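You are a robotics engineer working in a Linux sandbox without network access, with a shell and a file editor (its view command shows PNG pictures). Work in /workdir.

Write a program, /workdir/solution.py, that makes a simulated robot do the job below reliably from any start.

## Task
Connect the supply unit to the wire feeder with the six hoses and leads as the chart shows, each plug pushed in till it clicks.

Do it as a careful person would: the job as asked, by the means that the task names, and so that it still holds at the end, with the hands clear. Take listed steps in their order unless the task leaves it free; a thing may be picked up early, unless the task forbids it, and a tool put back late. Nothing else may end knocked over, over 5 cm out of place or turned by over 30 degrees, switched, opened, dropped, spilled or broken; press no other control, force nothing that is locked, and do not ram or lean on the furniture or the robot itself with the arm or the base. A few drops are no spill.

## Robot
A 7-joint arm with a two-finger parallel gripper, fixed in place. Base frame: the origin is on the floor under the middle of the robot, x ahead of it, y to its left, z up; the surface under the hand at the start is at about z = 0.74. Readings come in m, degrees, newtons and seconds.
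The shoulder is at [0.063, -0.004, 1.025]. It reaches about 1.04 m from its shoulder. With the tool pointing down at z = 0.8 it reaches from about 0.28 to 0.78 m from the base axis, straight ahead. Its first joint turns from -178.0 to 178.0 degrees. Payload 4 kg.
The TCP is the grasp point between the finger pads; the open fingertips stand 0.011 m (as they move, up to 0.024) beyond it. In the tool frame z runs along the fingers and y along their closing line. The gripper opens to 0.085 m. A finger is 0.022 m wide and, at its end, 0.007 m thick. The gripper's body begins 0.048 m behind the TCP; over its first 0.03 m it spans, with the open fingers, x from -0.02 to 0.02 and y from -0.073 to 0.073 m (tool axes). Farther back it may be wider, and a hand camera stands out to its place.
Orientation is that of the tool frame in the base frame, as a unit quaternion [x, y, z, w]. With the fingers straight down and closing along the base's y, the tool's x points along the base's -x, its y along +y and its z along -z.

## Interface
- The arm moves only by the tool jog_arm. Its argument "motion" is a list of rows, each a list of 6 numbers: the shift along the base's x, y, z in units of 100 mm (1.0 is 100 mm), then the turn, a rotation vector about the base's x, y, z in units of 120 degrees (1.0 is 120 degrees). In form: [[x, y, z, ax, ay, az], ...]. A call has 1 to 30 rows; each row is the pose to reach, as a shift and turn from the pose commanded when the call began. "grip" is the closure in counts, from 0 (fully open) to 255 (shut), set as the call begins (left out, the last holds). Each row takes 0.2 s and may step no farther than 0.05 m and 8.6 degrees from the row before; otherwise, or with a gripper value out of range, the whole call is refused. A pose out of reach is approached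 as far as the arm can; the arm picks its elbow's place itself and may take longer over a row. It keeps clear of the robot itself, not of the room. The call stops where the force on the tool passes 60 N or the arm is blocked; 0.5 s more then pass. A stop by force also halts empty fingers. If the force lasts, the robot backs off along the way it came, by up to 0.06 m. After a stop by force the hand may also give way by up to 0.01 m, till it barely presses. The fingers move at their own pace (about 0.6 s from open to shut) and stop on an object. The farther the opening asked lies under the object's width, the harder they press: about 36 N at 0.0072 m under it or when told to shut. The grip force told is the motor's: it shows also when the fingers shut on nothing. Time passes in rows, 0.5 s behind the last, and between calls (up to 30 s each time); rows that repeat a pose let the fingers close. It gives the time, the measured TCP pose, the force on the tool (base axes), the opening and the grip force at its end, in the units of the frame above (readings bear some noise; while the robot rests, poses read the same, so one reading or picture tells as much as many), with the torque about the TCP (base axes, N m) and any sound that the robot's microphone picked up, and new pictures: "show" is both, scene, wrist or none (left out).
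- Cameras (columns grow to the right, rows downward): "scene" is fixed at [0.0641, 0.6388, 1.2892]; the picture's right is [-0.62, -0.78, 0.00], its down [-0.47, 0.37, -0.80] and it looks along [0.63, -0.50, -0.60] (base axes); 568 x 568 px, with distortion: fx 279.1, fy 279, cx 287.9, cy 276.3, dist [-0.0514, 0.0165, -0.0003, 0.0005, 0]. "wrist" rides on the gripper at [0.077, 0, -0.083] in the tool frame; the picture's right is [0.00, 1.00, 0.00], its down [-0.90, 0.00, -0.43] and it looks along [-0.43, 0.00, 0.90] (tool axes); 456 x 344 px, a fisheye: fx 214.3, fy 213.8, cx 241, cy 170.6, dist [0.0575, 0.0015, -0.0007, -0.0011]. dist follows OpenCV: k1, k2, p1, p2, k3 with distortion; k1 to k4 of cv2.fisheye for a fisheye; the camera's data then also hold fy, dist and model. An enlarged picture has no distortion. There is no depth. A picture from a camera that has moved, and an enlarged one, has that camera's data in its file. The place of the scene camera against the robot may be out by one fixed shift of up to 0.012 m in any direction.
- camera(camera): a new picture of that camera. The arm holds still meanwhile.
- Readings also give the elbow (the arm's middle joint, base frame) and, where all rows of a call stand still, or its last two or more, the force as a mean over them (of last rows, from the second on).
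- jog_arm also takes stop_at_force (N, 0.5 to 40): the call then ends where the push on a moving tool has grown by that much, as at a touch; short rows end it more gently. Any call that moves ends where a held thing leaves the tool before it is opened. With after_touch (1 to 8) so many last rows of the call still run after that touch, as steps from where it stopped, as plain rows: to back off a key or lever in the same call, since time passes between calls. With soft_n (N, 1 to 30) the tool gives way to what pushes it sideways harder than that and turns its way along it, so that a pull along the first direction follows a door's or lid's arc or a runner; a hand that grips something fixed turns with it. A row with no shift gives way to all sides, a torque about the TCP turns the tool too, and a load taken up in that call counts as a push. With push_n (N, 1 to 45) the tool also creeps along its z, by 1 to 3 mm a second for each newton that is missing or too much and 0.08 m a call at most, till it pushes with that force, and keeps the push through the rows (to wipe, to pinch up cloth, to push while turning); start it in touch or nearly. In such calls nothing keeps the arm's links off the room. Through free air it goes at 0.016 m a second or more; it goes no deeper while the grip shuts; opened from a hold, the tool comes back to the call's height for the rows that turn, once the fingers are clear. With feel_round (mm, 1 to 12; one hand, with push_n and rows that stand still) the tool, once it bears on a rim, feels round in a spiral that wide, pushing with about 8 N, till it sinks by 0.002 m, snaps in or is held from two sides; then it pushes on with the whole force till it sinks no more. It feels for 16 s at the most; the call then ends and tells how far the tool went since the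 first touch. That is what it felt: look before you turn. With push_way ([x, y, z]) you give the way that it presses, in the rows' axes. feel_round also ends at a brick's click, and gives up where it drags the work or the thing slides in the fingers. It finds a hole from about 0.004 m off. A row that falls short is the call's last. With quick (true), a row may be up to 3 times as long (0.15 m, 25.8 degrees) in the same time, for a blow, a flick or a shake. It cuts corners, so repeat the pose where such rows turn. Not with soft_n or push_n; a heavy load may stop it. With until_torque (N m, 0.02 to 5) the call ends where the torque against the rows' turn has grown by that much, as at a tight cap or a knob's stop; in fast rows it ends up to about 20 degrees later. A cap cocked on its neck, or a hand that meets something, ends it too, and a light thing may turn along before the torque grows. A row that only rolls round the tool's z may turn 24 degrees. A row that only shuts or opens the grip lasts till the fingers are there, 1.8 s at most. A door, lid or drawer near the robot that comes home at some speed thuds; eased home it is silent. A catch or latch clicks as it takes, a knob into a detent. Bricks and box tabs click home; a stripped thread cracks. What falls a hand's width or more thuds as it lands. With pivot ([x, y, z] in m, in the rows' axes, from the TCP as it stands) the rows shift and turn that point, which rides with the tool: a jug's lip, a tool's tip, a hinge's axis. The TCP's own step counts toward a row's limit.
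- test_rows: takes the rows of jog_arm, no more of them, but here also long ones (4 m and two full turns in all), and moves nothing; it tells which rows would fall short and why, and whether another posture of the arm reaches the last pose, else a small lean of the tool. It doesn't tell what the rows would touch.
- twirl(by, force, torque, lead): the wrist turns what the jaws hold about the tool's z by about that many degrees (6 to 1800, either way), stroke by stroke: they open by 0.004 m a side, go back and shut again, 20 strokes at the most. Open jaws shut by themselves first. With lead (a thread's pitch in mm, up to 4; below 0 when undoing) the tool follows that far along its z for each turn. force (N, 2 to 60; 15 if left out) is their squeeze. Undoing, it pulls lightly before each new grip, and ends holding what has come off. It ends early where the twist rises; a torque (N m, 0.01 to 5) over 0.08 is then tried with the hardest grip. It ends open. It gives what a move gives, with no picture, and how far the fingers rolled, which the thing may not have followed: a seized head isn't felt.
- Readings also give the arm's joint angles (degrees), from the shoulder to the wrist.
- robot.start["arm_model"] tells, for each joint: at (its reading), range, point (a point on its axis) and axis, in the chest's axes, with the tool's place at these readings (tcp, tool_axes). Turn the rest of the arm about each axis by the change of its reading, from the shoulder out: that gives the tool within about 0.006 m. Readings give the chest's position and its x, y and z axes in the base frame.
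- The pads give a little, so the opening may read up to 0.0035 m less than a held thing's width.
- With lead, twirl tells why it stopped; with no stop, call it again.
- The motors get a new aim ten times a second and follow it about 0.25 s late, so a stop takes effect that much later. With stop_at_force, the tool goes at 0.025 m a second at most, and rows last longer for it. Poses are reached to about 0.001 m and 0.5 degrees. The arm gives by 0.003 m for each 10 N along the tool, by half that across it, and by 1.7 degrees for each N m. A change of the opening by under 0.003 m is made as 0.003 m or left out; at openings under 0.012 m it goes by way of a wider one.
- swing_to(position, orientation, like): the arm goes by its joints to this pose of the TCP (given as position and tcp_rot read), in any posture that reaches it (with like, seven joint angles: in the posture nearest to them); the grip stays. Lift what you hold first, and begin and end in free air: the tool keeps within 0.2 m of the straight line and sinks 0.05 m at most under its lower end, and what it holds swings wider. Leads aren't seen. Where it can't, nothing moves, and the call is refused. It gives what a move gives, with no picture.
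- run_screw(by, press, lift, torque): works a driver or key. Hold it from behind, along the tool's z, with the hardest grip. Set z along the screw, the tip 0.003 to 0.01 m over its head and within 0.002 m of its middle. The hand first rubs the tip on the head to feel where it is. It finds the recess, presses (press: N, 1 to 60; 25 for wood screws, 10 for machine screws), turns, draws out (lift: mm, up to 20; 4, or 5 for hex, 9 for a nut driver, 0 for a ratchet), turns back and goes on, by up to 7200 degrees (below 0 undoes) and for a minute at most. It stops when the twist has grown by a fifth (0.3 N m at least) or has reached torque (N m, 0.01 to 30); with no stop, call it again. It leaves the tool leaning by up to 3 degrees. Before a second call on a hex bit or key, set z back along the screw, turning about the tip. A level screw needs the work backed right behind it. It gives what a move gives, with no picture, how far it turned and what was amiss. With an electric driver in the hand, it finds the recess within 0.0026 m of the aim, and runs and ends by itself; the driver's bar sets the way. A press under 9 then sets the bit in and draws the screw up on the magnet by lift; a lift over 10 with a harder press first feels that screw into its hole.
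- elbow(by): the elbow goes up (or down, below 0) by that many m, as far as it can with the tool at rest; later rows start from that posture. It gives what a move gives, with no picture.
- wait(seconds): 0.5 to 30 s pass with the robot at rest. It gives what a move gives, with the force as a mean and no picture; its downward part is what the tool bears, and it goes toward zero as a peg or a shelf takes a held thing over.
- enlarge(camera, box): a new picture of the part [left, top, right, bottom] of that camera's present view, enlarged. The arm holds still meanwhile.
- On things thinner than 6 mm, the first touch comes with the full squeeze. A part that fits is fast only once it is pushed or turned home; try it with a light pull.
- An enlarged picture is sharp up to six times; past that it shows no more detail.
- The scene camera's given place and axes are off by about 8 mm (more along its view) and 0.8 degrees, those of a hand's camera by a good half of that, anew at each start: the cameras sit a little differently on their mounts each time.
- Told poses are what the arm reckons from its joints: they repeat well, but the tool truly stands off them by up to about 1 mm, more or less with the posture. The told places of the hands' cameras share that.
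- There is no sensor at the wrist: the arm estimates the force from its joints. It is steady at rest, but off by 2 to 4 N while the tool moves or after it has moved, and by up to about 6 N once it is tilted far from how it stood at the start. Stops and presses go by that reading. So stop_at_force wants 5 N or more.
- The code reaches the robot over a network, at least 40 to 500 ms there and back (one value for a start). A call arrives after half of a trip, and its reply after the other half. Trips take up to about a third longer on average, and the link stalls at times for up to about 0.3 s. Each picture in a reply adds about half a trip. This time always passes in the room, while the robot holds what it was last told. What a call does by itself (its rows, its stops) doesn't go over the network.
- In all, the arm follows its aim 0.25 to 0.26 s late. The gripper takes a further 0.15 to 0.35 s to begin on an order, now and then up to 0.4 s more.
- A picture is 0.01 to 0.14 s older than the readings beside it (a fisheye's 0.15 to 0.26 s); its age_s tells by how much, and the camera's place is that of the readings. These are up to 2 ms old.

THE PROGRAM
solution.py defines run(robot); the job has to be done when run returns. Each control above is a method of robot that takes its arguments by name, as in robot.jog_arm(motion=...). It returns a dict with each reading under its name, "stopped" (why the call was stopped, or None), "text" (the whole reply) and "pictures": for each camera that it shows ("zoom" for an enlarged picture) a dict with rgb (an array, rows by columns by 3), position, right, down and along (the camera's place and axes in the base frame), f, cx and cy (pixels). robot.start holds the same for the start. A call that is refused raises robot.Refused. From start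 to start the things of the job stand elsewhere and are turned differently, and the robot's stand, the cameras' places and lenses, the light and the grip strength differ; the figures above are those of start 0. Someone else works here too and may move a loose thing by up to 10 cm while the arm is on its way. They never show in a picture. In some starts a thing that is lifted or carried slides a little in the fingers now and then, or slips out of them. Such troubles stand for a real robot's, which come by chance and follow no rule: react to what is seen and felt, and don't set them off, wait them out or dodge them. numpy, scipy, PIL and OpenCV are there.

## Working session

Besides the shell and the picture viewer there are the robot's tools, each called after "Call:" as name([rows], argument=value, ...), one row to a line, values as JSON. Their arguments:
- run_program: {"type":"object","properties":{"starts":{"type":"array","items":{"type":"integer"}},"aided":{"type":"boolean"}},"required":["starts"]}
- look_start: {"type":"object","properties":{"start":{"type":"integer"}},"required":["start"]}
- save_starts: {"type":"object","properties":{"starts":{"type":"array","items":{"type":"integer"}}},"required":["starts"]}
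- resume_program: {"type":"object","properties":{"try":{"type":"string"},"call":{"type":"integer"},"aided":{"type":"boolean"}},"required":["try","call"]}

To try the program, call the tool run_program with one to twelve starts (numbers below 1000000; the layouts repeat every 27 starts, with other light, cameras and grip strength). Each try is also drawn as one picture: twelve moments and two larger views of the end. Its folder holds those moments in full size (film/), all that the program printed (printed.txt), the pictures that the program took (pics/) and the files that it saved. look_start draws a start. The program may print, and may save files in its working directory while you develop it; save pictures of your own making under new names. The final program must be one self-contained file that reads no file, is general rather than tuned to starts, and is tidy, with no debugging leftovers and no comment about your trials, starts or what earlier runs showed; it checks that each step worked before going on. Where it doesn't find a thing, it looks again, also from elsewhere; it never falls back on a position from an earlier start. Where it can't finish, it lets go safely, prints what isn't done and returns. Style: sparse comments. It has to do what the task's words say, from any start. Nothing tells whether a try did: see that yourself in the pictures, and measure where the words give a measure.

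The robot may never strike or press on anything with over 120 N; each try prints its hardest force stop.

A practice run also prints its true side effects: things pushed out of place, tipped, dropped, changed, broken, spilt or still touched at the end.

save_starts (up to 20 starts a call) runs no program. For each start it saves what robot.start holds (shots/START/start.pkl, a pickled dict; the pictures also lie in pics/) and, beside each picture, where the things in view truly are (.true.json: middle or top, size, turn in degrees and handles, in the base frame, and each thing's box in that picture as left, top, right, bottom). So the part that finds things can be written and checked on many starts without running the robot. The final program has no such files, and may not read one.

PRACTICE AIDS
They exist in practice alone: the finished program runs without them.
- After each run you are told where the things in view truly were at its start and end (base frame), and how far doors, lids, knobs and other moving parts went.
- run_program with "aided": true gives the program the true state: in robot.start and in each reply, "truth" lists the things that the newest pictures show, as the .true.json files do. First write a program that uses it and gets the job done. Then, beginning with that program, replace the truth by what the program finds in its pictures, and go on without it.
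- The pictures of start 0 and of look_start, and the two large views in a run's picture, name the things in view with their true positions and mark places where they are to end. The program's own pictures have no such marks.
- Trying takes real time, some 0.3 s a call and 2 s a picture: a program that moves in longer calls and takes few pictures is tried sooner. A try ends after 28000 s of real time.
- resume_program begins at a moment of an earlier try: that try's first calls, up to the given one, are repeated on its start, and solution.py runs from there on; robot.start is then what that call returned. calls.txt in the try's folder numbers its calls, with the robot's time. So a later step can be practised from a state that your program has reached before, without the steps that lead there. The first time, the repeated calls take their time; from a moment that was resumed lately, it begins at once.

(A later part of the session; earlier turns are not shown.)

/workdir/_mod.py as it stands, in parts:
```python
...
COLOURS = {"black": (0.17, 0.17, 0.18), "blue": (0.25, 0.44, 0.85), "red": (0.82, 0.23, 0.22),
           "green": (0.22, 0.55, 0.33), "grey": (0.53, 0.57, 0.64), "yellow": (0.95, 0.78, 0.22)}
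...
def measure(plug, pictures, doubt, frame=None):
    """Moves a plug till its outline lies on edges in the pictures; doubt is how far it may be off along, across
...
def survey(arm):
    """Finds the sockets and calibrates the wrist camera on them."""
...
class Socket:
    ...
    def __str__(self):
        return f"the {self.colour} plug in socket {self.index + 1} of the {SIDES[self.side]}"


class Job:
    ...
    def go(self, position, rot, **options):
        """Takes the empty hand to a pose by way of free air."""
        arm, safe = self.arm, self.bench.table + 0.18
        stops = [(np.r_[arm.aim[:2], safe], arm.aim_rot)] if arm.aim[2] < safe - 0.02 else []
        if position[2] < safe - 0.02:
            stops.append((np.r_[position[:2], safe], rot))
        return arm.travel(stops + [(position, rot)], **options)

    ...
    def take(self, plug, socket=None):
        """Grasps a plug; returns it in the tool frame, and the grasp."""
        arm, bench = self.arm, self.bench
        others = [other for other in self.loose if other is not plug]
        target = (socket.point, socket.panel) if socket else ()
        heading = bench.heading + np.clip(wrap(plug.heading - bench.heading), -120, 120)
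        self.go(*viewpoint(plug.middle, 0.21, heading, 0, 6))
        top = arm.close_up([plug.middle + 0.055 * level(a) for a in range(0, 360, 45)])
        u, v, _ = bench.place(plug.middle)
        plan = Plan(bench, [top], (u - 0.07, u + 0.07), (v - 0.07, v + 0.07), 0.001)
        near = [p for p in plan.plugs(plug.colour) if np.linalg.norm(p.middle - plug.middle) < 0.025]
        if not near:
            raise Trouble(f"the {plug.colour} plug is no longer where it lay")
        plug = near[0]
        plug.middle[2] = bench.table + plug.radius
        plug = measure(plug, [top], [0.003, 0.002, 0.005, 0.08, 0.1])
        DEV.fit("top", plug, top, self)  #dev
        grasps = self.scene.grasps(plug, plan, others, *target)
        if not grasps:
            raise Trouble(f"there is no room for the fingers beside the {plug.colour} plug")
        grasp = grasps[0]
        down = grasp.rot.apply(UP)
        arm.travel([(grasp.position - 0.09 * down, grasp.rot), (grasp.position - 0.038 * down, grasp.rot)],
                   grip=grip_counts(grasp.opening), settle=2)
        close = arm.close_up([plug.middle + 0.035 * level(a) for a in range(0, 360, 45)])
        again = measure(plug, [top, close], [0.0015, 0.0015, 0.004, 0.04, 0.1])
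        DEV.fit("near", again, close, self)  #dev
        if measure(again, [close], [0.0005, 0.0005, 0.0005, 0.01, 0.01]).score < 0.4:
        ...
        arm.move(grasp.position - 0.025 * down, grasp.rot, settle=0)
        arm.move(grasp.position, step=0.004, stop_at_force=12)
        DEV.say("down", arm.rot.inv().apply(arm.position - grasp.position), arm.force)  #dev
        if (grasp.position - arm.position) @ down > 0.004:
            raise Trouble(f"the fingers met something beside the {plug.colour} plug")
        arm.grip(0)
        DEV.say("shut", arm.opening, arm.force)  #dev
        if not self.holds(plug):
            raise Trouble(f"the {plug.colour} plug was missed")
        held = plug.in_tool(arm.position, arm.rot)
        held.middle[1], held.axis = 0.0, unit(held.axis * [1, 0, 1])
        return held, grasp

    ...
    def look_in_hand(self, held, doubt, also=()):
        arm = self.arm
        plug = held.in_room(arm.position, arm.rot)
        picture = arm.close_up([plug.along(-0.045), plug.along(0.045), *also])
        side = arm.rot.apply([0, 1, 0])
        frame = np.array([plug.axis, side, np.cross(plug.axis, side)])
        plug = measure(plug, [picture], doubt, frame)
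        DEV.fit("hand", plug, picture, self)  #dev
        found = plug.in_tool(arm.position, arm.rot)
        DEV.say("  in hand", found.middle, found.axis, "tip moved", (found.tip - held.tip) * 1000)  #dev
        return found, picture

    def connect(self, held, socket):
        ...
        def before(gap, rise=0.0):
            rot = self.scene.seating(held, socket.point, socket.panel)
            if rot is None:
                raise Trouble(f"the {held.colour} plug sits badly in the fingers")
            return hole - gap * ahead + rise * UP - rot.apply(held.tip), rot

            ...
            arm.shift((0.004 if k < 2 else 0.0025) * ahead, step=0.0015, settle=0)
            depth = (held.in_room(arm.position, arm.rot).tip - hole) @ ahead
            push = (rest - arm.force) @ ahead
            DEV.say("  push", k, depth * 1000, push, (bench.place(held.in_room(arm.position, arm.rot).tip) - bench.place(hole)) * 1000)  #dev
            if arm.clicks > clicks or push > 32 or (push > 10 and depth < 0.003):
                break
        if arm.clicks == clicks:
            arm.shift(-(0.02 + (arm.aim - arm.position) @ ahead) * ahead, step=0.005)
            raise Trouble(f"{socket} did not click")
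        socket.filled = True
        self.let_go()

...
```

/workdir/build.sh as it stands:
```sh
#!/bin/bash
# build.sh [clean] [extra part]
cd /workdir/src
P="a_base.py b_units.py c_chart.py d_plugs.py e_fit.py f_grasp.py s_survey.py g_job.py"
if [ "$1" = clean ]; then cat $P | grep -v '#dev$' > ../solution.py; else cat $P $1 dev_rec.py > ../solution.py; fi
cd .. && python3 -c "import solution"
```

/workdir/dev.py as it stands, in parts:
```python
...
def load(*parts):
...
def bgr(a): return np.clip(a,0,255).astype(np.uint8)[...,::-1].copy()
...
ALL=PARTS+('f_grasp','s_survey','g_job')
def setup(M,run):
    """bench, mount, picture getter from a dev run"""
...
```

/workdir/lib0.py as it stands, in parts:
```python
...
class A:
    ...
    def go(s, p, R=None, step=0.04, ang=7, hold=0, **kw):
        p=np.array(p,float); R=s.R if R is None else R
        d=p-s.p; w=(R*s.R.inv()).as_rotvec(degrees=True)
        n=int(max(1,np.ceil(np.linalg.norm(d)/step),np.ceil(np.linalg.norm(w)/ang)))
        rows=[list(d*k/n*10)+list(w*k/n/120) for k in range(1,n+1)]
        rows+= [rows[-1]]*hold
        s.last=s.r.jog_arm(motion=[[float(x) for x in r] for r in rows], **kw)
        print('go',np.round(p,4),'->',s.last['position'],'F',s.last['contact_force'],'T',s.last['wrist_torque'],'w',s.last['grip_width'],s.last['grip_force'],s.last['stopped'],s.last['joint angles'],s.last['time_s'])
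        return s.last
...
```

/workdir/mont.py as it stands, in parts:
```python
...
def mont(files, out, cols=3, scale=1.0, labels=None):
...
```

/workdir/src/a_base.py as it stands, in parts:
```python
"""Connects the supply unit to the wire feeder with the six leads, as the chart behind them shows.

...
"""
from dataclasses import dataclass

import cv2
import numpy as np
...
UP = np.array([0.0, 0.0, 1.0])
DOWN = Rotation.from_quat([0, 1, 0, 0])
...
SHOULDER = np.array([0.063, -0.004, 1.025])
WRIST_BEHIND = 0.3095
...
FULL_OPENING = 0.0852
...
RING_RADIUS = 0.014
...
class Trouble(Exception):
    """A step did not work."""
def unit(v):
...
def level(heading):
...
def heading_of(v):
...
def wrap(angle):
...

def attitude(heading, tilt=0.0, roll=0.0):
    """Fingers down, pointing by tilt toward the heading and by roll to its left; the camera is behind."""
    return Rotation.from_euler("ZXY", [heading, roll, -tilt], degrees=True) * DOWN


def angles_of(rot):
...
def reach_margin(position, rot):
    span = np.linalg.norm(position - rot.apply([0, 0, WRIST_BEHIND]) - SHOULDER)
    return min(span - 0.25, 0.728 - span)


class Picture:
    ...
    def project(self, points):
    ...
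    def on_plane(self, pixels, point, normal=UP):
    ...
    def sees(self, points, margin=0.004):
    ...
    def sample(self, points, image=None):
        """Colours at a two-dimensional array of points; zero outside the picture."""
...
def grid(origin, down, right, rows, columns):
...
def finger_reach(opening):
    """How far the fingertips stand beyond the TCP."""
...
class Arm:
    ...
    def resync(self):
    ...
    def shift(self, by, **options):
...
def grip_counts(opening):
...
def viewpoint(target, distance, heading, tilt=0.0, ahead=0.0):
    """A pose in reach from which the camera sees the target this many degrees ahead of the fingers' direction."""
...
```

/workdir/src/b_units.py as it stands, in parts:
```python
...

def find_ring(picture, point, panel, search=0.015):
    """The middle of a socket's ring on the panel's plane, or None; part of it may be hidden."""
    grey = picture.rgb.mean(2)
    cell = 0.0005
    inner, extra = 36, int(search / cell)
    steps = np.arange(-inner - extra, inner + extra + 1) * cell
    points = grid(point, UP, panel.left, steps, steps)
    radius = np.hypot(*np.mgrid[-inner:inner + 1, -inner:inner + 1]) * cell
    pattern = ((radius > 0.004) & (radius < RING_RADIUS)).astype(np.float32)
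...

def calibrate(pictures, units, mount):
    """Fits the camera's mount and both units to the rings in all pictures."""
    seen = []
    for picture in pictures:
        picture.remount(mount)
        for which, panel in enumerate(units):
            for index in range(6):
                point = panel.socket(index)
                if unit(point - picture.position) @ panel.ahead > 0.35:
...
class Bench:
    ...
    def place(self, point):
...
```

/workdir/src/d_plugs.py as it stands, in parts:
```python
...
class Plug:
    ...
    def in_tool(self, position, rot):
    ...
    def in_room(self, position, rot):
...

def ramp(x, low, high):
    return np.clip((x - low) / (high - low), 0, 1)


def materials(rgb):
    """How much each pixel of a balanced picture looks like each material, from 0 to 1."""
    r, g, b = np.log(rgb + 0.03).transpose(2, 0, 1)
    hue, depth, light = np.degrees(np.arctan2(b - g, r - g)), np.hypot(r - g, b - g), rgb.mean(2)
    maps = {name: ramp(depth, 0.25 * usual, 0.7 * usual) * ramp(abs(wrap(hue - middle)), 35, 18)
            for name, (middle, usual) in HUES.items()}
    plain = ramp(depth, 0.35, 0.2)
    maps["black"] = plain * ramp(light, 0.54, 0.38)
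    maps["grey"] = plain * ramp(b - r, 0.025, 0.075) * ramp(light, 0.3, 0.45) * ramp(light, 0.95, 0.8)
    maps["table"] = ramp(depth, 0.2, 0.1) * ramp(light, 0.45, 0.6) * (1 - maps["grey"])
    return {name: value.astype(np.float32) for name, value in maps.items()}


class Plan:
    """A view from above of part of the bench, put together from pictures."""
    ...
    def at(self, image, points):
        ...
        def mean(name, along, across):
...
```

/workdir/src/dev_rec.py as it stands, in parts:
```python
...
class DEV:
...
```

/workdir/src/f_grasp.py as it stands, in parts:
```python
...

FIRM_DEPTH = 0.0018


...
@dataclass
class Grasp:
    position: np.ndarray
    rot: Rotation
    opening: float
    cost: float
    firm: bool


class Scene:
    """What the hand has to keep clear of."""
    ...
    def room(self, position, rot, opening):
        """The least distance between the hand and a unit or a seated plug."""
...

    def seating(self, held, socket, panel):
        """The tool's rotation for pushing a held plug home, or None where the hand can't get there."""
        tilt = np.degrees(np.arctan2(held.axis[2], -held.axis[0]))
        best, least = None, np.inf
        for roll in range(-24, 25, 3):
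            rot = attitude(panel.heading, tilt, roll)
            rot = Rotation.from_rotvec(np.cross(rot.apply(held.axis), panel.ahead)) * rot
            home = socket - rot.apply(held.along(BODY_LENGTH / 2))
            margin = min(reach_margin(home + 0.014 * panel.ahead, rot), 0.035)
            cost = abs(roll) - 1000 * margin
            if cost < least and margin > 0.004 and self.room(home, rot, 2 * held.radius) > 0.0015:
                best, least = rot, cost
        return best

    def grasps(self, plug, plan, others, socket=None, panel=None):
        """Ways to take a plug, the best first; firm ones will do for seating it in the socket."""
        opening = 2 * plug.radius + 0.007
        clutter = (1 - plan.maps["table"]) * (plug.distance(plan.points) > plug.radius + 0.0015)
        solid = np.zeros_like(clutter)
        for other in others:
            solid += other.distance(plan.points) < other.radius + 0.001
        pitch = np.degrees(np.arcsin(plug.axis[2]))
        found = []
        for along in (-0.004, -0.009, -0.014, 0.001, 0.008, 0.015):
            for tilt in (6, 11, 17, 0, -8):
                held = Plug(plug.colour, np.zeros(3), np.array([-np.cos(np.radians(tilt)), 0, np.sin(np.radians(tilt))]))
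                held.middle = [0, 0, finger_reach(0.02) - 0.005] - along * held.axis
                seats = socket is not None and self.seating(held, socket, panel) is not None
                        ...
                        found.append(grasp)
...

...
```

View /workdir/v/a.png

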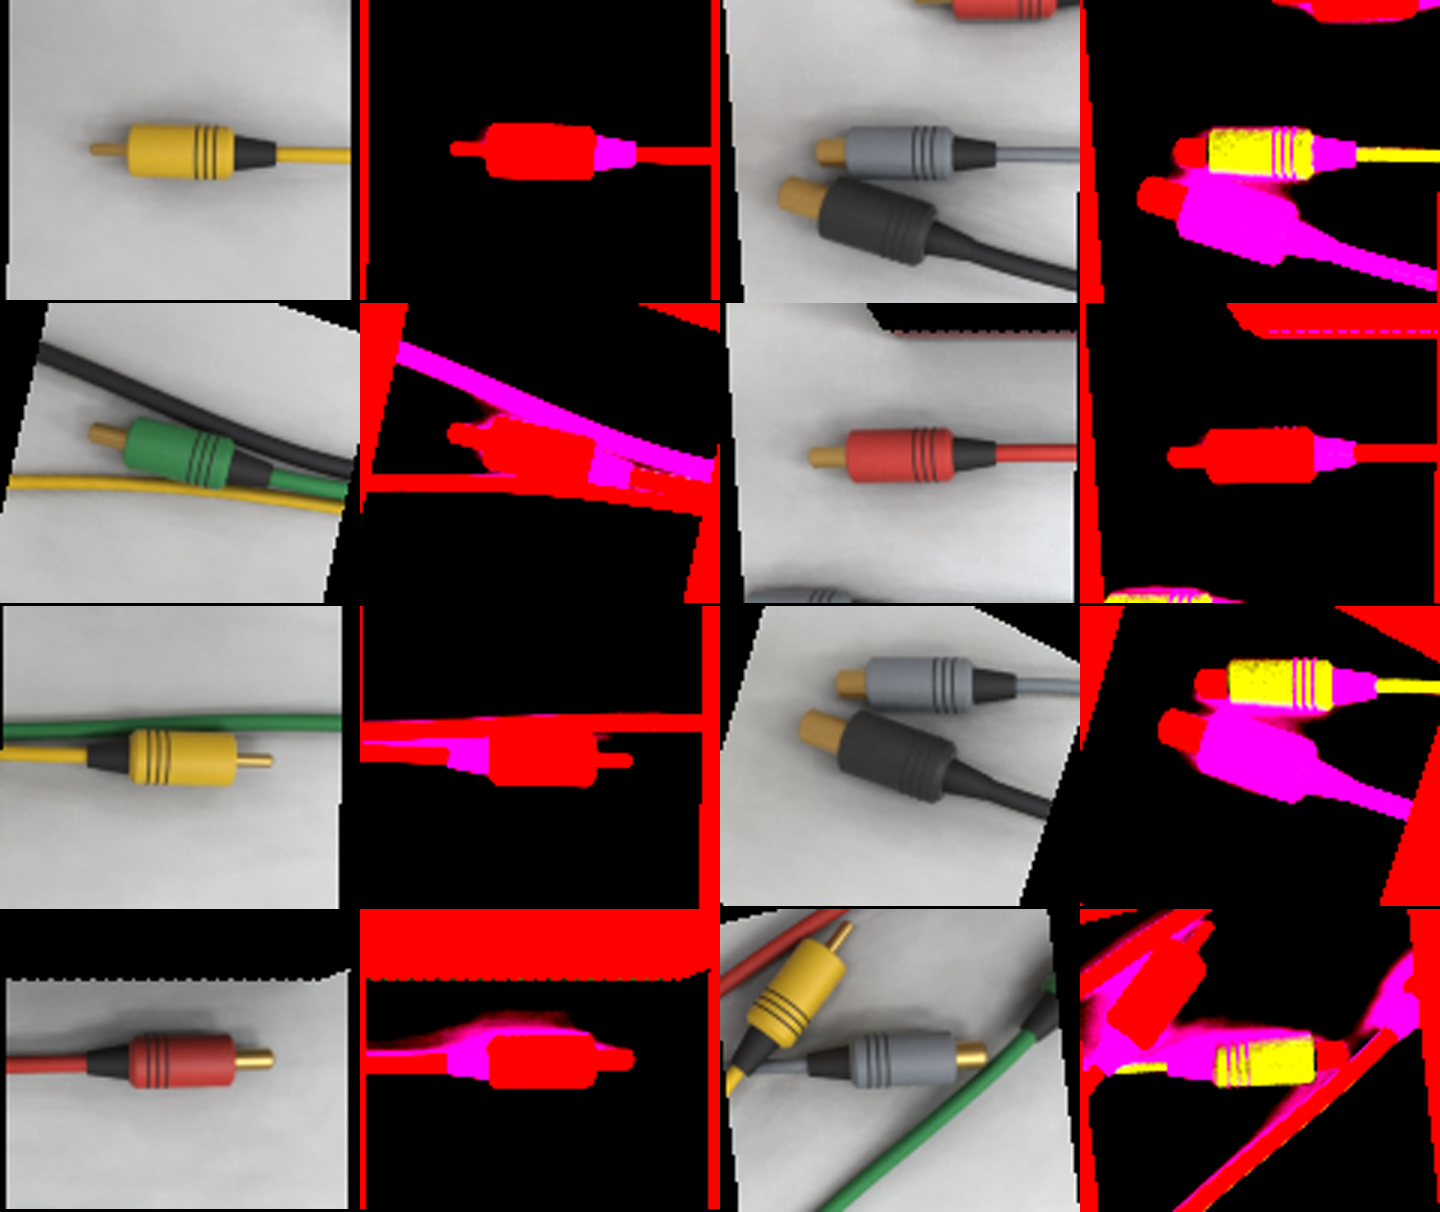

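```bash
cd /workdir && python3 - <<'E'
s=open('/workdir/src/b_units.py').read()
i=s.index('def find_ring'); j=s.index('def calibrate')
s=s[:i]+'''def find_circle(picture, point, panel, radius, band, light_inside):
    """The middle of a circular edge on a panel, or None; part of it may be hidden."""
    grey = picture.rgb.mean(2)
    turn = np.arange(48) * np.pi / 24
    spokes = np.outer(np.cos(turn), panel.left) + np.outer(np.sin(turn), UP)
    radii = np.linspace(radius - band, radius + band, 37)
    for _ in range(3):
        clear = picture.sees(point + spokes * (radius + band / 2), margin=0.0005)
        if clear.sum() < 30:
            return None
        profile = picture.sample(point + spokes[clear, None] * radii[:, None], grey)
        terms = np.c_[np.cos(turn), np.sin(turn), np.ones(48)][clear]
        inside, outside = np.median(profile[:, :4]), np.median(profile[:, -4:])
        if (inside < 1.3 * outside) if light_inside else (outside < 1.2 * inside):
            return None
        edge = radii[0] + (ramp(profile, outside, inside).sum(1) - 0.5) * (radii[1] - radii[0])
        weight = np.ones(len(edge))
        for _ in range(5):
            fit = np.linalg.lstsq(terms * weight[:, None], edge * weight, rcond=None)[0]
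            miss = edge - terms @ fit
            weight = 1 / np.hypot(1, miss / 0.0002)
        point = point + fit[0] * panel.left + fit[1] * UP
    return point if np.percentile(abs(miss), 80) < 0.0005 and abs(fit[2] - radius) < 0.0014 else None


def match_on_panel(picture, point, panel, inner, outer, extent, search):
    """Where a light band between two radii fits best near a point on a panel, and how well."""
    cell = 0.0005
    half, extra = int(extent / cell), int(search / cell)
    steps = np.arange(-half - extra, half + extra + 1) * cell
    points = grid(point, UP, panel.left, steps, steps)
    radius = np.hypot(*np.mgrid[-half:half + 1, -half:half + 1]) * cell
    pattern = np.float32((radius > inner) & (radius < outer))
    _, score, _, (column, row) = cv2.minMaxLoc(
        cv2.matchTemplate(picture.sample(points, picture.rgb.mean(2)), pattern, cv2.TM_CCOEFF_NORMED))
    return points[row + half, column + half], score


def find_ring(picture, point, panel, search=0.015):
    point, score = match_on_panel(picture, point, panel, 0.004, RING_RADIUS, 0.018, search)
    return find_circle(picture, point, panel, RING_RADIUS, 0.0036, True) if score > 0.6 else None


def find_hole(picture, point, panel, radius):
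    point, score = match_on_panel(picture, point, panel, radius, 1, radius + 0.002, 0.004)
    return find_circle(picture, point, panel, radius, 0.0018, False) if score > 0.5 else None


'''+s[j:]
open('/workdir/src/b_units.py','w').write(s)
s=open('/workdir/src/d_plugs.py').read()
r='''def ramp(x, low, high):
    return np.clip((x - low) / (high - low), 0, 1)


'''
s=s.replace(r,'')
s=s.replace('''    maps["table"] = ramp(depth, 0.2, 0.1) * ramp(light, 0.45, 0.6) * (1 - maps["grey"])
''','''    maps["table"] = ramp(depth, 0.25, 0.15) * ramp(light, 0.36, 0.46) * (1 - maps["grey"])
''')
s+='''
    def stretches(self, colour, plugs):
        """Points along the lead of this colour, each with the lead's direction there."""
        image = self.maps[colour] * (1 - self.maps["table"])
        for plug in plugs:
            image = image * (plug.distance(self.points) > plug.radius + 0.002)
        points = self.points[image > 0.5]
        points = points[::len(points) // 3000 + 1]
        if not len(points):
            return []
        image = cv2.GaussianBlur(image, (0, 0), 0.0015 / self.cell)
        axes = [level(heading) for heading in range(0, 180, 6)]
        scores = []
        for axis in axes:
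            lines = [self.at(image, points[:, None] + np.linspace(-0.014, 0.014, 9)[:, None] * axis
                             + across * np.cross(UP, axis)).mean(1) for across in (-0.008, 0, 0.008)]
            scores.append(lines[1] - np.maximum(lines[0], lines[2]))
        scores, found = np.array(scores), []
        for k in np.argsort(-scores.max(0)):
            if scores[:, k].max() > 0.45 and all(np.linalg.norm(points[k] - other) > 0.009 for other, _ in found):
                found.append((points[k], axes[scores[:, k].argmax()]))
        return found

    def front_edge(self, bench):
        """How far out from the panels the bench ends."""
        light = self.rgb.mean(2)
        step = abs(light[4:] - light[:-4]) * (self.seen[4:] & self.seen[:-4])
        outs = bench.place(self.points[2:-2, 0])[:, 1]
        strength = np.percentile(step, 55, axis=1) * (outs > 0.3)
        return outs[strength.argmax()]
'''
open('/workdir/src/d_plugs.py','w').write(s)
s=open('/workdir/src/a_base.py').read()
s=s.replace("def attitude(",r+"def attitude(")
open('/workdir/src/a_base.py','w').write(s)

s=open('/workdir/src/f_grasp.py').read()
s=s.replace("def seating(self, held, socket, panel):","def seating(self, held, socket, room=0.003):")
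s=s.replace('''        best, least = None, np.inf
''','''        panel, best, least = socket.panel, None, np.inf
''').replace("home = socket - rot","home = socket.point - rot").replace("2 * held.radius) > 0.0015","2 * held.radius) > room")
i=s.index('    def grasps(')
s=s[:i]+'''    def plug_grasp(self, plug, plan, others, socket=None, like=None):
        """The best way to take a plug, or None; a firm one will do for seating it in the socket."""
        clutter = (1 - plan.maps["table"]) * (plug.distance(plan.points) > plug.radius + 0.0015)
        pitch = np.degrees(np.arcsin(plug.axis[2]))
        options = []
        for along, tilt in product((-0.004, -0.009, -0.014, 0.001, 0.008, 0.015), (5, 10, 16, 0, -8)):
            axis = np.array([-np.cos(np.radians(tilt)), 0, np.sin(np.radians(tilt))])
            held = Plug(plug.colour, (finger_reach(0.02) - 0.005) * UP - along * axis, axis)
            seats = socket is not None and self.seating(held, socket) is not None
            for turn, roll in product((0, 180), ROLLS):
                if abs(wrap(plug.heading + turn - self.bench.heading)) < 150:
                    angles = np.array([plug.heading + turn, tilt + (-pitch if turn else pitch), roll])
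                    cost = (0.03 * abs(roll) + 0.04 * abs(tilt - 5 * seats) + 70 * abs(along + 0.004) + turn / 600
                            + (0 if like is None else 0.05 * abs(wrap(angles - angles_of(like.rot))).sum()))
                    options.append((cost, plug.along(along), angles, seats and not turn))
        return self.best(options, 2 * plug.radius + 0.007, plan, clutter, others, 3.0 * (socket is not None))

    def lead_grasp(self, stretches, near, plan, plugs, colour):
        """The best way to take a lead by its cable, close to a point, or None."""
        own = cv2.dilate(plan.maps[colour], np.ones((3, 3)), iterations=int(round(0.002 / plan.cell)))
        clutter = (1 - plan.maps["table"]) * (1 - own)
        options = []
        for point, axis in stretches:
            distance = np.linalg.norm((point - near)[:2])
            point = np.r_[point[:2], self.bench.table + np.interp(distance, [0.04, 0.08], [0.006, 0.004])]
            for heading, roll in product((heading_of(axis), heading_of(-axis)), (0, -6, 6, -12, 12)):
                if abs(wrap(heading - self.bench.heading)) < 130:
                    options.append((8 * distance + 0.06 * abs(roll), point, [heading, 0, roll], False))
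        return self.best(options, 0.017, plan, 2 * clutter, plugs, 0.0, least_depth=0.001)

    def best(self, options, opening, plan, clutter, plugs, weakness, least_depth=-0.002):
        """Lowers the fingers as far past each point as the bench and the leads on it allow."""
        solid = sum((plug.distance(plan.points) < plug.radius + 0.001 for plug in plugs), np.zeros_like(clutter))
        across = opening / 2 + np.array([-0.002, 0.0005, 0.003, 0.0055, 0.008])
        best = None
        for cost, point, angles, seats in sorted(options, key=lambda o: o[0] + weakness * (not o[3])):
            if best and best.cost <= cost + weakness * (not seats):
                break
            rot = attitude(*angles)
            x, y, z = rot.as_matrix().T
            prints = [grid(point, x, side * y, np.linspace(-0.012, 0.012, 9), across) for side in (-1, 1)]
            crowded, blocked = (max(plan.at(image, p).mean() for p in prints) for image in (clutter, solid))
            lowest = point[2] - self.bench.table - 0.011 * abs(x[2]) - (opening / 2 + 0.007) * abs(y[2])
            depth = min((lowest - (0.0048 if crowded > 0.12 else 0.0006)) / -z[2], 0.0055)
            position = point + (depth - finger_reach(opening)) * z
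            firm = seats and depth > FIRM_DEPTH
            cost += 400 * (0.0055 - depth) + 2 * crowded + weakness * (not firm)
            if (depth > least_depth and blocked < 0.04 and (best is None or cost < best.cost)
                    and min(reach_margin(position, rot), reach_margin(position - 0.04 * z, rot) + 0.004) > 0.006
                    and self.room(position, rot, opening) > 0.003):
                best = Grasp(point, position, rot, opening, cost, firm)
        return best
'''
s=s.replace("FIRM_DEPTH = 0.0018","FIRM_DEPTH = 0.0018\nROLLS = (0, -6, 6, -12, 12, -17, 17, -21, 21, -25, 25, -29, 29)")
s=s.replace('''class Grasp:
''','''class Grasp:
    point: np.ndarray
''')
open('/workdir/src/f_grasp.py','w').write(s)
s=open('/workdir/src/a_base.py').read()
s=s.replace("from dataclasses import dataclass\n","from dataclasses import dataclass\nfrom itertools import product\n")
open('/workdir/src/a_base.py','w').write(s)
E
cat > src/g_job.py <<'E'

# ---------------------------------------------------------------- the job

LEAD_LENGTH = 0.54
SIDES = ("supply unit", "wire feeder")
MOST_TRIES = 9


@dataclass(eq=False)
class Socket:
    side: int
    index: int
    colour: str
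    panel: Unit
    filled: bool = False
    tries: int = 0
    misses: int = 0

    point = property(lambda self: self.panel.socket(self.index))
    outward = property(lambda self: 1 - 2 * self.side)

    def __str__(self):
        return f"the {self.colour} plug in socket {self.index + 1} of the {SIDES[self.side]}"


class Job:
    """Sockets are filled from the middle outward, so that no lead has to be wound round another."""

    def __init__(self, arm, bench, wiring):
        self.arm, self.bench = arm, bench
        self.sockets = [Socket(side, indices[side], colour, bench.units[side])
                        for colour, indices in wiring.items() for side in (0, 1)]
        self.sockets.sort(key=self.offset)
        self.plan = self.edge = None
        self.loose, self.plugs = [], {}

    scene = property(lambda self: Scene(self.bench, [s.point for s in self.sockets if s.filled]))

    def offset(self, socket):
        return abs(self.bench.place(socket.point)[0])

    def partner(self, socket):
        return next(s for s in self.sockets if s.colour == socket.colour and s is not socket)

    # looking

    def go(self, position, rot, **options):
        """Takes the empty hand to a pose by way of free air."""
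        arm, safe = self.arm, self.bench.table + 0.18
        stops = [(np.r_[arm.aim[:2], safe], arm.aim_rot)] if arm.aim[2] < safe - 0.02 else []
        if position[2] < safe - 0.02:
            stops.append((np.r_[position[:2], safe], rot))
        return arm.travel(stops + [(position, rot)], **options)

    def overview(self):
        arm, bench = self.arm, self.bench
        pictures = []
        for u in sorted((0.26, -0.26), key=lambda u: abs(u - bench.place(arm.position)[0])):
            if pictures:
                arm.move(*viewpoint(bench.point(u, 0.23), 0.46, bench.heading, -6, 6))
            else:
                self.go(*viewpoint(bench.point(u, 0.23), 0.46, bench.heading, -6, 6))
                arm.grip(FULL_OPENING)
            pictures.append(arm.close_up([bench.point(u + a, b) for a in (-0.27, 0.27) for b in (0.0, 0.46)]))
        self.plan = Plan(bench, pictures, (-0.6, 0.6), (-0.06, 0.48))
        self.edge = self.edge or self.plan.front_edge(bench)
        self.loose, self.plugs = [], {}
        for colour in COLOURS:
            sockets = sorted((s for s in self.sockets if s.colour == colour), key=lambda s: s.side)
            empty = [s for s in sockets if not s.filled]
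            seated = [p.on_plane(p.project(s.point - 0.017 * s.panel.ahead), bench.point(0, 0, 0.009))
                      for s in sockets if s.filled for p in pictures]
            plugs = [plug for plug in self.plan.plugs(colour, 0.3)
                     if all(np.linalg.norm(plug.middle - point) > 0.025 for point in seated)
                     and (bench.place(plug.middle)[1] < self.edge or colour != "black")][:len(empty)]
            plugs.sort(key=lambda plug: -bench.place(plug.middle)[0])
            if len(plugs) < len(empty) and plugs and bench.place(plugs[0].middle)[0] < 0:
                empty.reverse()
            for plug in plugs:
                plug.middle[2] = bench.table + plug.radius
            self.loose += plugs
            self.plugs.update(zip(empty, plugs))
        DEV.plan(self)  #dev

    def look_down(self, point, heading):
        bench = self.bench
        heading = bench.heading + np.clip(wrap(heading - bench.heading), -120, 120)
        self.go(*viewpoint(point, 0.21, heading, 0, 6))
        picture = self.arm.close_up([point + 0.06 * level(a) for a in range(0, 360, 45)])
        u, v, _ = bench.place(point)
        return picture, Plan(bench, [picture], (u - 0.07, u + 0.07), (v - 0.07, v + 0.07), 0.001)

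    def look_in_hand(self, held, doubt, also=()):
        arm = self.arm
        plug = held.in_room(arm.position, arm.rot)
        picture = arm.close_up([plug.along(-0.045), plug.along(0.045), *also])
        side = arm.rot.apply([0, 1, 0])
        frame = np.array([plug.axis, side, np.cross(plug.axis, side)])
        found = measure(plug, [picture], doubt, frame)
        if found.score < 0.75:
            wider = measure(plug, [picture], [0.01, 0.0007, 0.005, 0.02, 0.25], frame)
            found = wider if wider.score > found.score + 0.03 else found
        DEV.fit("hand", found, picture, self)  #dev
        found = found.in_tool(arm.position, arm.rot)
        DEV.say("  in hand", found.middle, found.axis, "tip moved", (found.tip - held.tip) * 1000)  #dev
        return found, picture

    # taking hold

    def on_bench(self, plug):
        plug.middle[2] = max(plug.middle[2], self.bench.table + plug.radius - 0.0006)
        return plug

    def hover(self, grasp):
        down = grasp.rot.apply(UP)
        self.arm.travel([(grasp.position - 0.09 * down, grasp.rot), (grasp.position - 0.038 * down, grasp.rot)],
                        grip=grip_counts(grasp.opening), settle=2)

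    def close_on(self, grasp, what):
        arm, down = self.arm, grasp.rot.apply(UP)
        DEV.say("grasp", angles_of(grasp.rot), grasp.cost, grasp.firm, self.bench.place(grasp.position))  #dev
        arm.move(grasp.position - 0.025 * down, grasp.rot, settle=0)
        arm.move(grasp.position, step=0.004, stop_at_force=12)
        DEV.say("down", arm.rot.inv().apply(arm.position - grasp.position), arm.force)  #dev
        if (grasp.position - arm.position) @ down > 0.004:
            raise Trouble(f"the fingers met something beside the {what}")
        arm.grip(0)
        DEV.say("shut", arm.opening, arm.force)  #dev

    def take_plug(self, plug, socket=None):
        """Grasps a plug; returns it in the tool frame, and the grasp."""
        arm = self.arm
        others = [other for other in self.loose if other is not plug]
        top, plan = self.look_down(plug.middle, plug.heading)
        near = [p for p in plan.plugs(plug.colour, 0.2) if np.linalg.norm(p.middle - plug.middle) < 0.025]
        if not near:
            raise Trouble(f"the {plug.colour} plug is no longer where it lay")
        plug = self.on_bench(measure(self.on_bench(near[0]), [top], [0.003, 0.002, 0.005, 0.08, 0.1]))
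        DEV.fit("top", plug, top, self)  #dev
        grasp = self.scene.plug_grasp(plug, plan, others, socket)
        if grasp is None:
            raise Trouble(f"there is no room for the fingers beside the {plug.colour} plug")
        self.hover(grasp)
        close = arm.close_up([plug.middle + 0.035 * level(a) for a in range(0, 360, 45)])
        plug = measure(plug, [top, close], [0.0015, 0.0015, 0.004, 0.04, 0.1])
        DEV.fit("near", plug, close, self)  #dev
        if measure(plug, [close], [0.0005, 0.0005, 0.0005, 0.01, 0.01]).score < 0.35:
            raise Trouble(f"the {plug.colour} plug is no longer where it lay")
        grasp = self.scene.plug_grasp(self.on_bench(plug), plan, others, socket, grasp) or grasp
        self.close_on(grasp, f"{plug.colour} plug")
        if not self.holds(plug):
            raise Trouble(f"the {plug.colour} plug was missed")
        held = plug.in_tool(arm.position, arm.rot)
        held.middle[1], held.axis = 0.0, unit(held.axis * [1, 0, 1])
        return held, grasp

    def take_cable(self, colour, grasp, near):
        _, plan = self.look_down(grasp.point, angles_of(grasp.rot)[0])
        stretches = [s for s in plan.stretches(colour, self.loose) if np.linalg.norm(s[0] - grasp.point) < 0.04]
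        grasp = self.scene.lead_grasp(stretches, near, plan, self.loose, colour)
        if grasp is None:
            raise Trouble(f"there is no room for the fingers beside the {colour} lead")
        self.hover(grasp)
        self.close_on(grasp, f"{colour} lead")
        if not 0.0015 < self.arm.opening < 0.013:
            raise Trouble(f"the {colour} lead was missed")
        return grasp

    def holds(self, plug):
        return abs(self.arm.opening - 2 * plug.radius) < 0.003

    def carry(self, stops, colour):
        if not self.arm.travel(stops, step=0.02, stop_at_force=18) and self.arm.reply["stopped"]:
            raise Trouble(f"the {colour} lead is caught")
        if self.arm.opening < 0.0015:
            raise Trouble(f"the {colour} lead slipped out of the fingers")

    def let_go(self):
        arm = self.arm
        arm.resync()
        if arm.reply["grip_force"] > 5:
            arm.grip(arm.opening + 0.011)
        arm.shift(-0.045 * arm.rot.apply(UP), step=0.015, settle=0)

    # moving a plug to a free place

    def free_place(self, socket, grasp, middle, axis):
        """The shift and turn of the hand that leave a plug where it is easy to take when its turn comes."""
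        bench, plan, partner = self.bench, self.plan, self.partner(socket)
        length = np.linalg.norm((middle - grasp.point)[:2])
        ends = grid(bench.point(0, 0), bench.left, -bench.ahead,
                    np.arange(-0.5, 0.5, 0.015), np.arange(0.07, self.edge - 0.04, 0.015)).reshape(-1, 3)
        turns = np.repeat([0, -30, 30, -60, 60] if length < 0.07 else [0], len(ends))
        ends = np.resize(ends, (len(turns), 3)) * [1, 1, 0] + grasp.point * UP
        spins = Rotation.from_euler("z", turns, degrees=True)
        middles, axes = ends + spins.apply(middle - grasp.point), spins.apply(unit(axis * [1, 1, 0]))
        if length >= 0.07:
            middles = np.tile(middle, (len(ends), 1))
            for share in np.linspace(0, 1, 25):
                slack = (middles - grasp.point - share * (ends - grasp.point)) * [1, 1, 0]
                middles = middles - unit(slack) * np.maximum(np.linalg.norm(slack, axis=1, keepdims=True) - length, 0)
            axes = unit((middles - ends) * [1, 1, 0])
        own = cv2.dilate(plan.maps[socket.colour], np.ones((5, 5)))
        clutter = cv2.GaussianBlur((1 - plan.maps["table"]) * (1 - own), (0, 0), 0.008 / plan.cell)
        cost = 12 * np.max([plan.at(clutter, (middles + s * axes)[:, None])[:, 0] for s in (-0.02, 0, 0.015)], 0)
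        cost += 5 * plan.at(clutter, ends[:, None])[:, 0] + 5 * np.linalg.norm(ends - grasp.point, axis=1)
        for other in self.loose:
            if other.colour != socket.colour:
                cost += 3 * ramp(other.distance(middles), 0.06, 0.025)
        u, v, _ = bench.place(middles).T
        cost += np.maximum(0.1 - v, 0) * 100 + np.maximum(v - self.edge + 0.07, 0) * 100
        cost += 3 * ramp(socket.outward * u - self.offset(socket), 0.025, -0.025) * ramp(v, 0.24, 0.19)
        cost += 4 * ramp(np.linalg.norm((middles - middle)[:, :2], axis=1), 0.04, 0.015)
        cost += 60 * np.maximum(0.03 - reach_margin(middles + 0.018 * UP, DOWN), 0)
        anchor = partner.point - 0.1 * partner.panel.ahead
        if not partner.filled:
            anchor = self.plugs[partner].middle if partner in self.plugs else bench.point(-0.2 * socket.outward, 0.2)
        cost += 1.5 * (1 - (unit((middles - anchor) * [1, 1, 0]) * axes).sum(1))
        spare = LEAD_LENGTH - length + (-0.07 if partner.filled else 0.04) - np.linalg.norm(ends - anchor, axis=1)
        cost += (200 if partner.filled else 10) * np.maximum(-spare, 0)
        scene = self.scene
        for k in np.argsort(cost):
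            position, rot = ends[k] + spins[k].apply(grasp.position - grasp.point), spins[k] * grasp.rot
            if (reach_margin(position, rot) > 0.01 and abs(wrap(angles_of(rot)[0] - bench.heading)) < 150
                    and scene.room(position, rot, 0.035) > 0.015):
                DEV.say("free place", bench.place(middles[k]), turns[k], cost[k], "length", length)  #dev
                return position, rot
        raise Trouble(f"there is no free place for the {socket.colour} plug")

    def lay_down(self, socket, grasp, middle, axis):
        arm = self.arm
        position, rot = self.free_place(socket, grasp, middle, axis)
        position[2] -= max(grasp.point[2] - self.bench.table - 0.011, 0)
        clear = arm.aim - 0.012 * arm.rot.apply(UP)
        height = max(clear[2], grasp.position[2] + 0.03)
        self.carry([(clear, arm.aim_rot), (np.r_[clear[:2], height], arm.aim_rot), (np.r_[position[:2], height], rot)],
                   socket.colour)
        arm.move(position + 0.002 * UP, step=0.004, stop_at_force=8)
        self.let_go()

    def free(self, socket):
        """Moves the plug for this socket to a free place, by its body or else by its cable."""
        bench, scene, plug, partner = self.bench, self.scene, self.plugs.get(socket), self.partner(socket)
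        DEV.say("--- free", socket, plug and bench.place(plug.middle))  #dev
        others = [other for other in self.loose if other is not plug]
        by_body = plug and self.lies_on_bench(plug) and scene.plug_grasp(plug, self.plan, others)
        stretches = [s for s in self.plan.stretches(socket.colour, self.loose)
                     if bench.place(s[0])[1] < self.edge - 0.005]
        if plug:
            middle, axis = plug.middle, plug.axis
        elif stretches:
            start = self.plugs[partner].middle if partner in self.plugs else partner.point
            middle = max((point for point, _ in stretches), key=lambda point: np.linalg.norm(point - start)
                         + (bench.place(point)[1] > self.edge - 0.025))
            axis = unit((middle - start) * [1, 1, 0])
            middle = middle + 0.06 * axis
        else:
            raise Trouble(f"the {socket.colour} lead is not in sight")
        stretches = [s for s in stretches if bench.place(s[0])[1] < self.edge - 0.03]
        by_cable = scene.lead_grasp(stretches, middle, self.plan, self.loose, socket.colour)
        DEV.say("by body", by_body and by_body.cost, "by cable", by_cable and (by_cable.cost, bench.place(by_cable.point)))  #dev
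        if by_body and (by_cable is None or by_body.cost + 3 * (socket.misses % 3) < by_cable.cost + 2.5):
            held, grasp = self.take_plug(plug)
            plug = held.in_room(self.arm.position, self.arm.rot)
            self.lay_down(socket, grasp, plug.middle, plug.axis)
        elif by_cable:
            self.lay_down(socket, self.take_cable(socket.colour, by_cable, middle), middle, axis)
        else:
            raise Trouble(f"the {socket.colour} lead can't be reached")

    def lies_on_bench(self, plug):
        return self.bench.place(plug.middle)[1] < self.edge - 0.012

    # seating a plug

    def before(self, held, socket, hole, gap):
        """The pose that has the pin this far in front of the hole."""
        rot = self.scene.seating(held, socket, room=-0.001)
        if rot is None:
            raise Trouble(f"the {held.colour} plug sits badly in the fingers")
        return hole - gap * socket.panel.ahead - rot.apply(held.tip), rot

    def push(self, held, socket, hole):
        """Pushes in small steps; tells whether the plug clicked."""
        arm, ahead = self.arm, socket.panel.ahead
        clicks, rest = arm.clicks, arm.force
        for step in [0.004, 0.004] + [0.0025] * 12:
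            arm.shift(step * ahead, step=0.0015, settle=0)
            depth = (held.in_room(arm.position, arm.rot).tip - hole) @ ahead
            force = (rest - arm.force) @ ahead
            DEV.say("  push", force, (self.bench.place(held.in_room(arm.position, arm.rot).tip) - self.bench.place(hole)) * 1000)  #dev
            if arm.clicks > clicks:
                return True
            if force > 32 or (force > 11 and depth < 0.003):
                break
        return False

    def connect(self, socket):
        arm, bench = self.arm, self.bench
        DEV.say("=== connect", socket)  #dev
        held, grasp = self.take_plug(self.plugs[socket], socket)
        lay = held.in_room(arm.position, arm.rot)
        if not grasp.firm:
            return self.lay_down(socket, grasp, lay.middle, lay.axis)
        lifted = arm.aim - 0.02 * arm.rot.apply(UP)
        high = self.before(held, socket, socket.point + 0.03 * UP, 0.08)
        self.carry([(lifted, arm.aim_rot), (np.r_[lifted[:2], high[0][2]], arm.aim_rot), high,
                    self.before(held, socket, socket.point + 0.005 * UP, 0.065)], socket.colour)
        try:
            held, _ = self.look_in_hand(held, [0.004, 0.0007, 0.003, 0.02, 0.1])
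            for aside, up in ((0, 0), (0, 0), (0, -0.0015), (0, 0.0015)):
                if not self.holds(held):
                    raise Trouble(f"the {socket.colour} plug slipped out of the fingers")
                arm.move(*self.before(held, socket, socket.point, 0.02), step=0.02, settle=2)
                held, picture = self.look_in_hand(held, [0.0015, 0.0005, 0.001, 0.01, 0.04], [socket.point + 0.02 * UP])
                hole = find_hole(picture, socket.point, socket.panel, held.size[1] + 0.0006)
                DEV.say("hole", None if hole is None else (bench.place(hole) - bench.place(socket.point)) * 1000)  #dev
                hole = (socket.point if hole is None else hole) + up * UP
                arm.move(*self.before(held, socket, hole, 0.004), step=0.005, settle=2)
                if self.push(held, socket, hole):
                    socket.filled = True
                    return self.let_go()
                arm.move(*self.before(held, socket, hole, 0.012), step=0.005)
            raise Trouble(f"{socket} did not click")
        except Trouble:
            if self.holds(held):
                arm.shift(-0.04 * socket.panel.ahead + 0.02 * UP, step=0.02)
                self.lay_down(socket, grasp, lay.middle, lay.axis)
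            raise

    # deciding what comes next

    def in_the_way(self, socket):
        """The socket of a loose plug that this socket's lead would come to lie over, or None."""
        for other, plug in self.plugs.items():
            u, v, _ = self.bench.place(plug.middle)
            if other is not socket and other.tries < 4 and v < 0.16 and -0.03 < socket.outward * u < self.offset(socket) + 0.045:
                return other
        return None

    def next_step(self):
        waiting = [s for s in self.sockets if not s.filled and s.tries < MOST_TRIES]
        choices = []
        for side in (0, 1):
            for socket in [s for s in waiting if s.side == side][:1]:
                plug, other = self.plugs.get(socket), self.in_the_way(socket)
                grasp = plug and self.lies_on_bench(plug) and self.scene.plug_grasp(
                    plug, self.plan, [p for p in self.loose if p is not plug], socket)
                cost = 12 * self.offset(socket) + 2 * socket.misses
                if other:
                    choices.append((cost + 3, self.free, other))
                elif grasp and grasp.firm and socket.misses % 3 < 2:
                    choices.append((cost + grasp.cost, self.connect, socket))
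                else:
                    choices.append((cost + 4, self.free, socket))
        return min(choices, key=lambda choice: choice[0])[1:] if choices else None

    def work(self):
        while True:
            self.overview()
            step = self.next_step()
            if step is None:
                break
            action, socket = step
            socket.tries += 1
            try:
                action(socket)
                socket.misses = 0
            except Trouble as trouble:
                print(f"Trying again: {trouble}.")
                DEV.say("TROUBLE", trouble)  #dev
                socket.misses += 1
                self.let_go()
        for socket in self.sockets:
            if not socket.filled:
                print(f"Not done: {socket}.")


def run(robot):
    arm = Arm(robot)
    bench, wiring = survey(arm)
    Job(arm, bench, wiring).work()
E
python3 - <<'E'
s=open('/workdir/src/a_base.py').read()
s=s.replace('''    span = np.linalg.norm(position - rot.apply([0, 0, WRIST_BEHIND]) - SHOULDER)
    return min(span - 0.25, 0.728 - span)''','''    span = np.linalg.norm(position - rot.apply([0, 0, WRIST_BEHIND]) - SHOULDER, axis=-1)
    return np.minimum(span - 0.25, 0.728 - span)''')
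open('/workdir/src/a_base.py','w').write(s)
s=open('/workdir/src/f_grasp.py').read()
s=s.replace("firm = seats and depth > FIRM_DEPTH","firm = bool(seats and depth > FIRM_DEPTH)")
open('/workdir/src/f_grasp.py','w').write(s)
E
./build.sh
cat > /tmp/a.py <<'E'
import sys,time; sys.path.insert(0,'/workdir')
from dev import *
M=load(*ALL)
class D:
    say=staticmethod(print); plan=fit=staticmethod(lambda *a:None)
M.DEV=D
b,pic,log=setup(M,'012_start1')
for i,k,side,c in ((62,1,1,'black'),(99,2,1,'blue'),(172,1,0,'blue')):
    u=b.units[side]; h=M.find_hole(pic(i),u.socket(k),u,M.Plug(c,0,0).size[1]+.0006); print(h is not None and (b.place(h)-b.place(u.socket(k)))*1000)
idx=[i+1 for i,l in enumerate(log) if l[0]=='enlarge']; print(idx)
class A:
    position=b.point(0,0); aim=position+M.UP
    def __init__(s,L): s.L=L
    def move(s,*a,**k):pass
    travel=grip=move
    def close_up(s,p): return pic(s.L.pop(0))
W={'yellow': (5, 3), 'black': (0, 1), 'green': (3, 4), 'blue': (1, 2), 'red': (2, 0), 'grey': (4, 5)}
ims=[]
for L in ([26,28],[77,79]):
    t0=time.time()
    j=M.Job(A(L),b,W); 
    if L[0]>30: [s for s in j.sockets if s.colour=='black' and s.side==1][0].filled=True
    j.overview(); print(j.edge,len(j.loose),time.time()-t0); a,s=j.next_step(); print(a.__name__,s,time.time()-t0)
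    pl=j.plan; im=cv2.resize(bgr(pl.rgb*210),None,fx=2,fy=2); px=lambda q:(int((q-pl.points[0,0])@pl.right/pl.cell*2),int((q-pl.points[0,0])@pl.down/pl.cell*2))
    for c in M.COLOURS:
        for p,ax in pl.stretches(c,j.loose): cv2.line(im,px(p+.003*np.cross(M.UP,ax)),px(p-.003*np.cross(M.UP,ax)),(255,0,255) if c!='black' else (0,255,0),1)
    ims.append(im)
    for s,p in j.plugs.items():
        g=j.scene.plug_grasp(p,pl,[o for o in j.loose if o is not p],s); g2=j.scene.lead_grasp(pl.stretches(s.colour,j.loose),p.middle,pl,j.loose,s.colour)
        print(s,b.place(p.middle),g and (round(g.cost,2),g.firm,M.angles_of(g.rot).round()),g2 and (round(g2.cost,2),b.place(g2.point)))
    t0=time.time(); j.free_place(s,g2,p.middle,p.axis); print(time.time()-t0)
mont(ims,'v/a.png',1,1)
E
python3 /tmp/a.py
```

```text
[ 0.3513 -0.      0.5587]
[ 0.7222 -0.      0.2678]
[ 0.1644 -0.0001 -0.4271]
[19, 21, 23, 26, 28, 30, 35, 37, 39, 41, 49, 51, 53, 55, 60, 62, 77, 79, 81, 86, 88, 90, 92, 97, 99, 113, 115, 117, 119, 127, 129, 131, 133, 138, 143, 145, 147, 149, 154, 159, 161, 163, 165, 170, 172, 186, 188, 190, 192, 197, 202, 204, 206, 211, 213, 215, 217, 225, 227]
0.37800000000000045 12 0.8699893951416016
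connect the yellow plug in socket 6 of the supply unit 1.9995274543762207
the black plug in socket 1 of the supply unit [0.279 0.135 0.011] (np.float32(0.0), True, array([90.,  5.,  0.])) (np.float64(0.84), array([0.222 , 0.136 , 0.0051]))
the black plug in socket 2 of the wire feeder [-0.319  0.143  0.011] (np.float32(0.0), True, array([-90.,   5.,   0.])) (np.float64(0.61), array([-0.27  ,  0.142 ,  0.0055]))
the blue plug in socket 2 of the supply unit [0.191 0.267 0.009] (np.float32(0.23), True, array([90.,  5.,  0.])) (np.float64(0.9), array([0.138 , 0.268 , 0.0053]))
the blue plug in socket 3 of the wire feeder [-0.405  0.267  0.009] (np.float32(0.21), True, array([-90.,   5.,   0.])) (np.float64(1.73), array([-0.306,  0.268,  0.004]))
the red plug in socket 3 of the supply unit [0.319 0.042 0.009] (np.float64(1.99), True, array([ 90.,   5., -17.])) None
the red plug in socket 1 of the wire feeder [-0.277  0.028  0.009] (np.float64(5.88), False, array([-90.,  -0.,  25.])) None
the green plug in socket 4 of the supply unit [0.1851 0.1729 0.009 ] (np.float32(0.0), True, array([84.,  5.,  0.])) (np.float64(0.73), array([0.132 , 0.176 , 0.0053]))
the green plug in socket 5 of the wire feeder [-0.41   0.214  0.009] (np.float32(0.01), True, array([-93.,   5.,   0.])) (np.float64(0.7), array([-0.358 ,  0.21  ,  0.0054]))
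the grey plug in socket 5 of the supply unit [0.354  0.0961 0.009 ] (np.float32(0.0), True, array([87.,  5.,  0.])) None
the grey plug in socket 6 of the wire feeder [-0.241  0.101  0.009] (np.float32(0.0), True, array([-90.,   5.,   0.])) None
the yellow plug in socket 6 of the supply unit [0.359 0.199 0.009] (np.float32(0.0), True, array([90.,  5.,  0.])) (np.float64(0.72), array([0.306 , 0.2   , 0.0053]))
the yellow plug in socket 4 of the wire feeder [-0.235   0.2159  0.009 ] (np.float64(1.3), True, array([-93.,   5.,   0.])) (np.float64(2.06), array([-0.088,  0.21 ,  0.004]))
free place [-0.182   0.2301  0.009 ] 0 1.5652368 length 0.147121551837845
0.005616664886474609
0.37800000000000045 11 0.5642497539520264
connect the yellow plug in socket 6 of the supply unit 1.2703468799591064
the black plug in socket 1 of the supply unit [0.3621 0.1172 0.011 ] None (np.float64(0.77), array([0.31  , 0.134 , 0.0053]))
the blue plug in socket 2 of the supply unit [0.191 0.267 0.009] (np.float32(0.22), True, array([90.,  5.,  0.])) (np.float64(0.81), array([0.14  , 0.268 , 0.0054]))
the blue plug in socket 3 of the wire feeder [-0.405  0.267  0.009] (np.float32(0.22), True, array([-90.,   5.,   0.])) (np.float64(1.75), array([-0.318,  0.268,  0.004]))
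the red plug in socket 3 of the supply unit [0.3191 0.041  0.009 ] (np.float64(4.98), False, array([ 93.,  -0., -17.])) None
the red plug in socket 1 of the wire feeder [-0.275  0.028  0.009] (np.float64(5.88), False, array([-90.,  -0.,  25.])) None
the green plug in socket 4 of the supply unit [0.1881 0.191  0.009 ] (np.float64(1.63), True, array([78.,  5.,  0.])) (np.float64(4.67), array([-0.29 ,  0.206,  0.004]))
the green plug in socket 5 of the wire feeder [-0.4051  0.2148  0.009 ] (np.float32(0.04), True, array([-96.,   5.,   0.])) (np.float64(0.69), array([-0.354 ,  0.21  ,  0.0054]))
the grey plug in socket 5 of the supply unit [0.353 0.095 0.009] None None
the grey plug in socket 6 of the wire feeder [-0.241  0.102  0.009] (np.float32(0.01), True, array([-90.,   5.,   0.])) None
the yellow plug in socket 6 of the supply unit [0.359 0.201 0.009] (np.float32(0.0), True, array([90.,  5.,  0.])) (np.float64(0.72), array([0.306 , 0.202 , 0.0053]))
the yellow plug in socket 4 of the wire feeder [-0.235   0.2159  0.009 ] (np.float64(1.21), True, array([-93.,   5.,   0.])) (np.float64(4.59), array([0.234, 0.202, 0.004]))
free place [-0.092   0.2281  0.009 ] 0 1.6458186 length 0.46920865900355774
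0.008585214614868164
```

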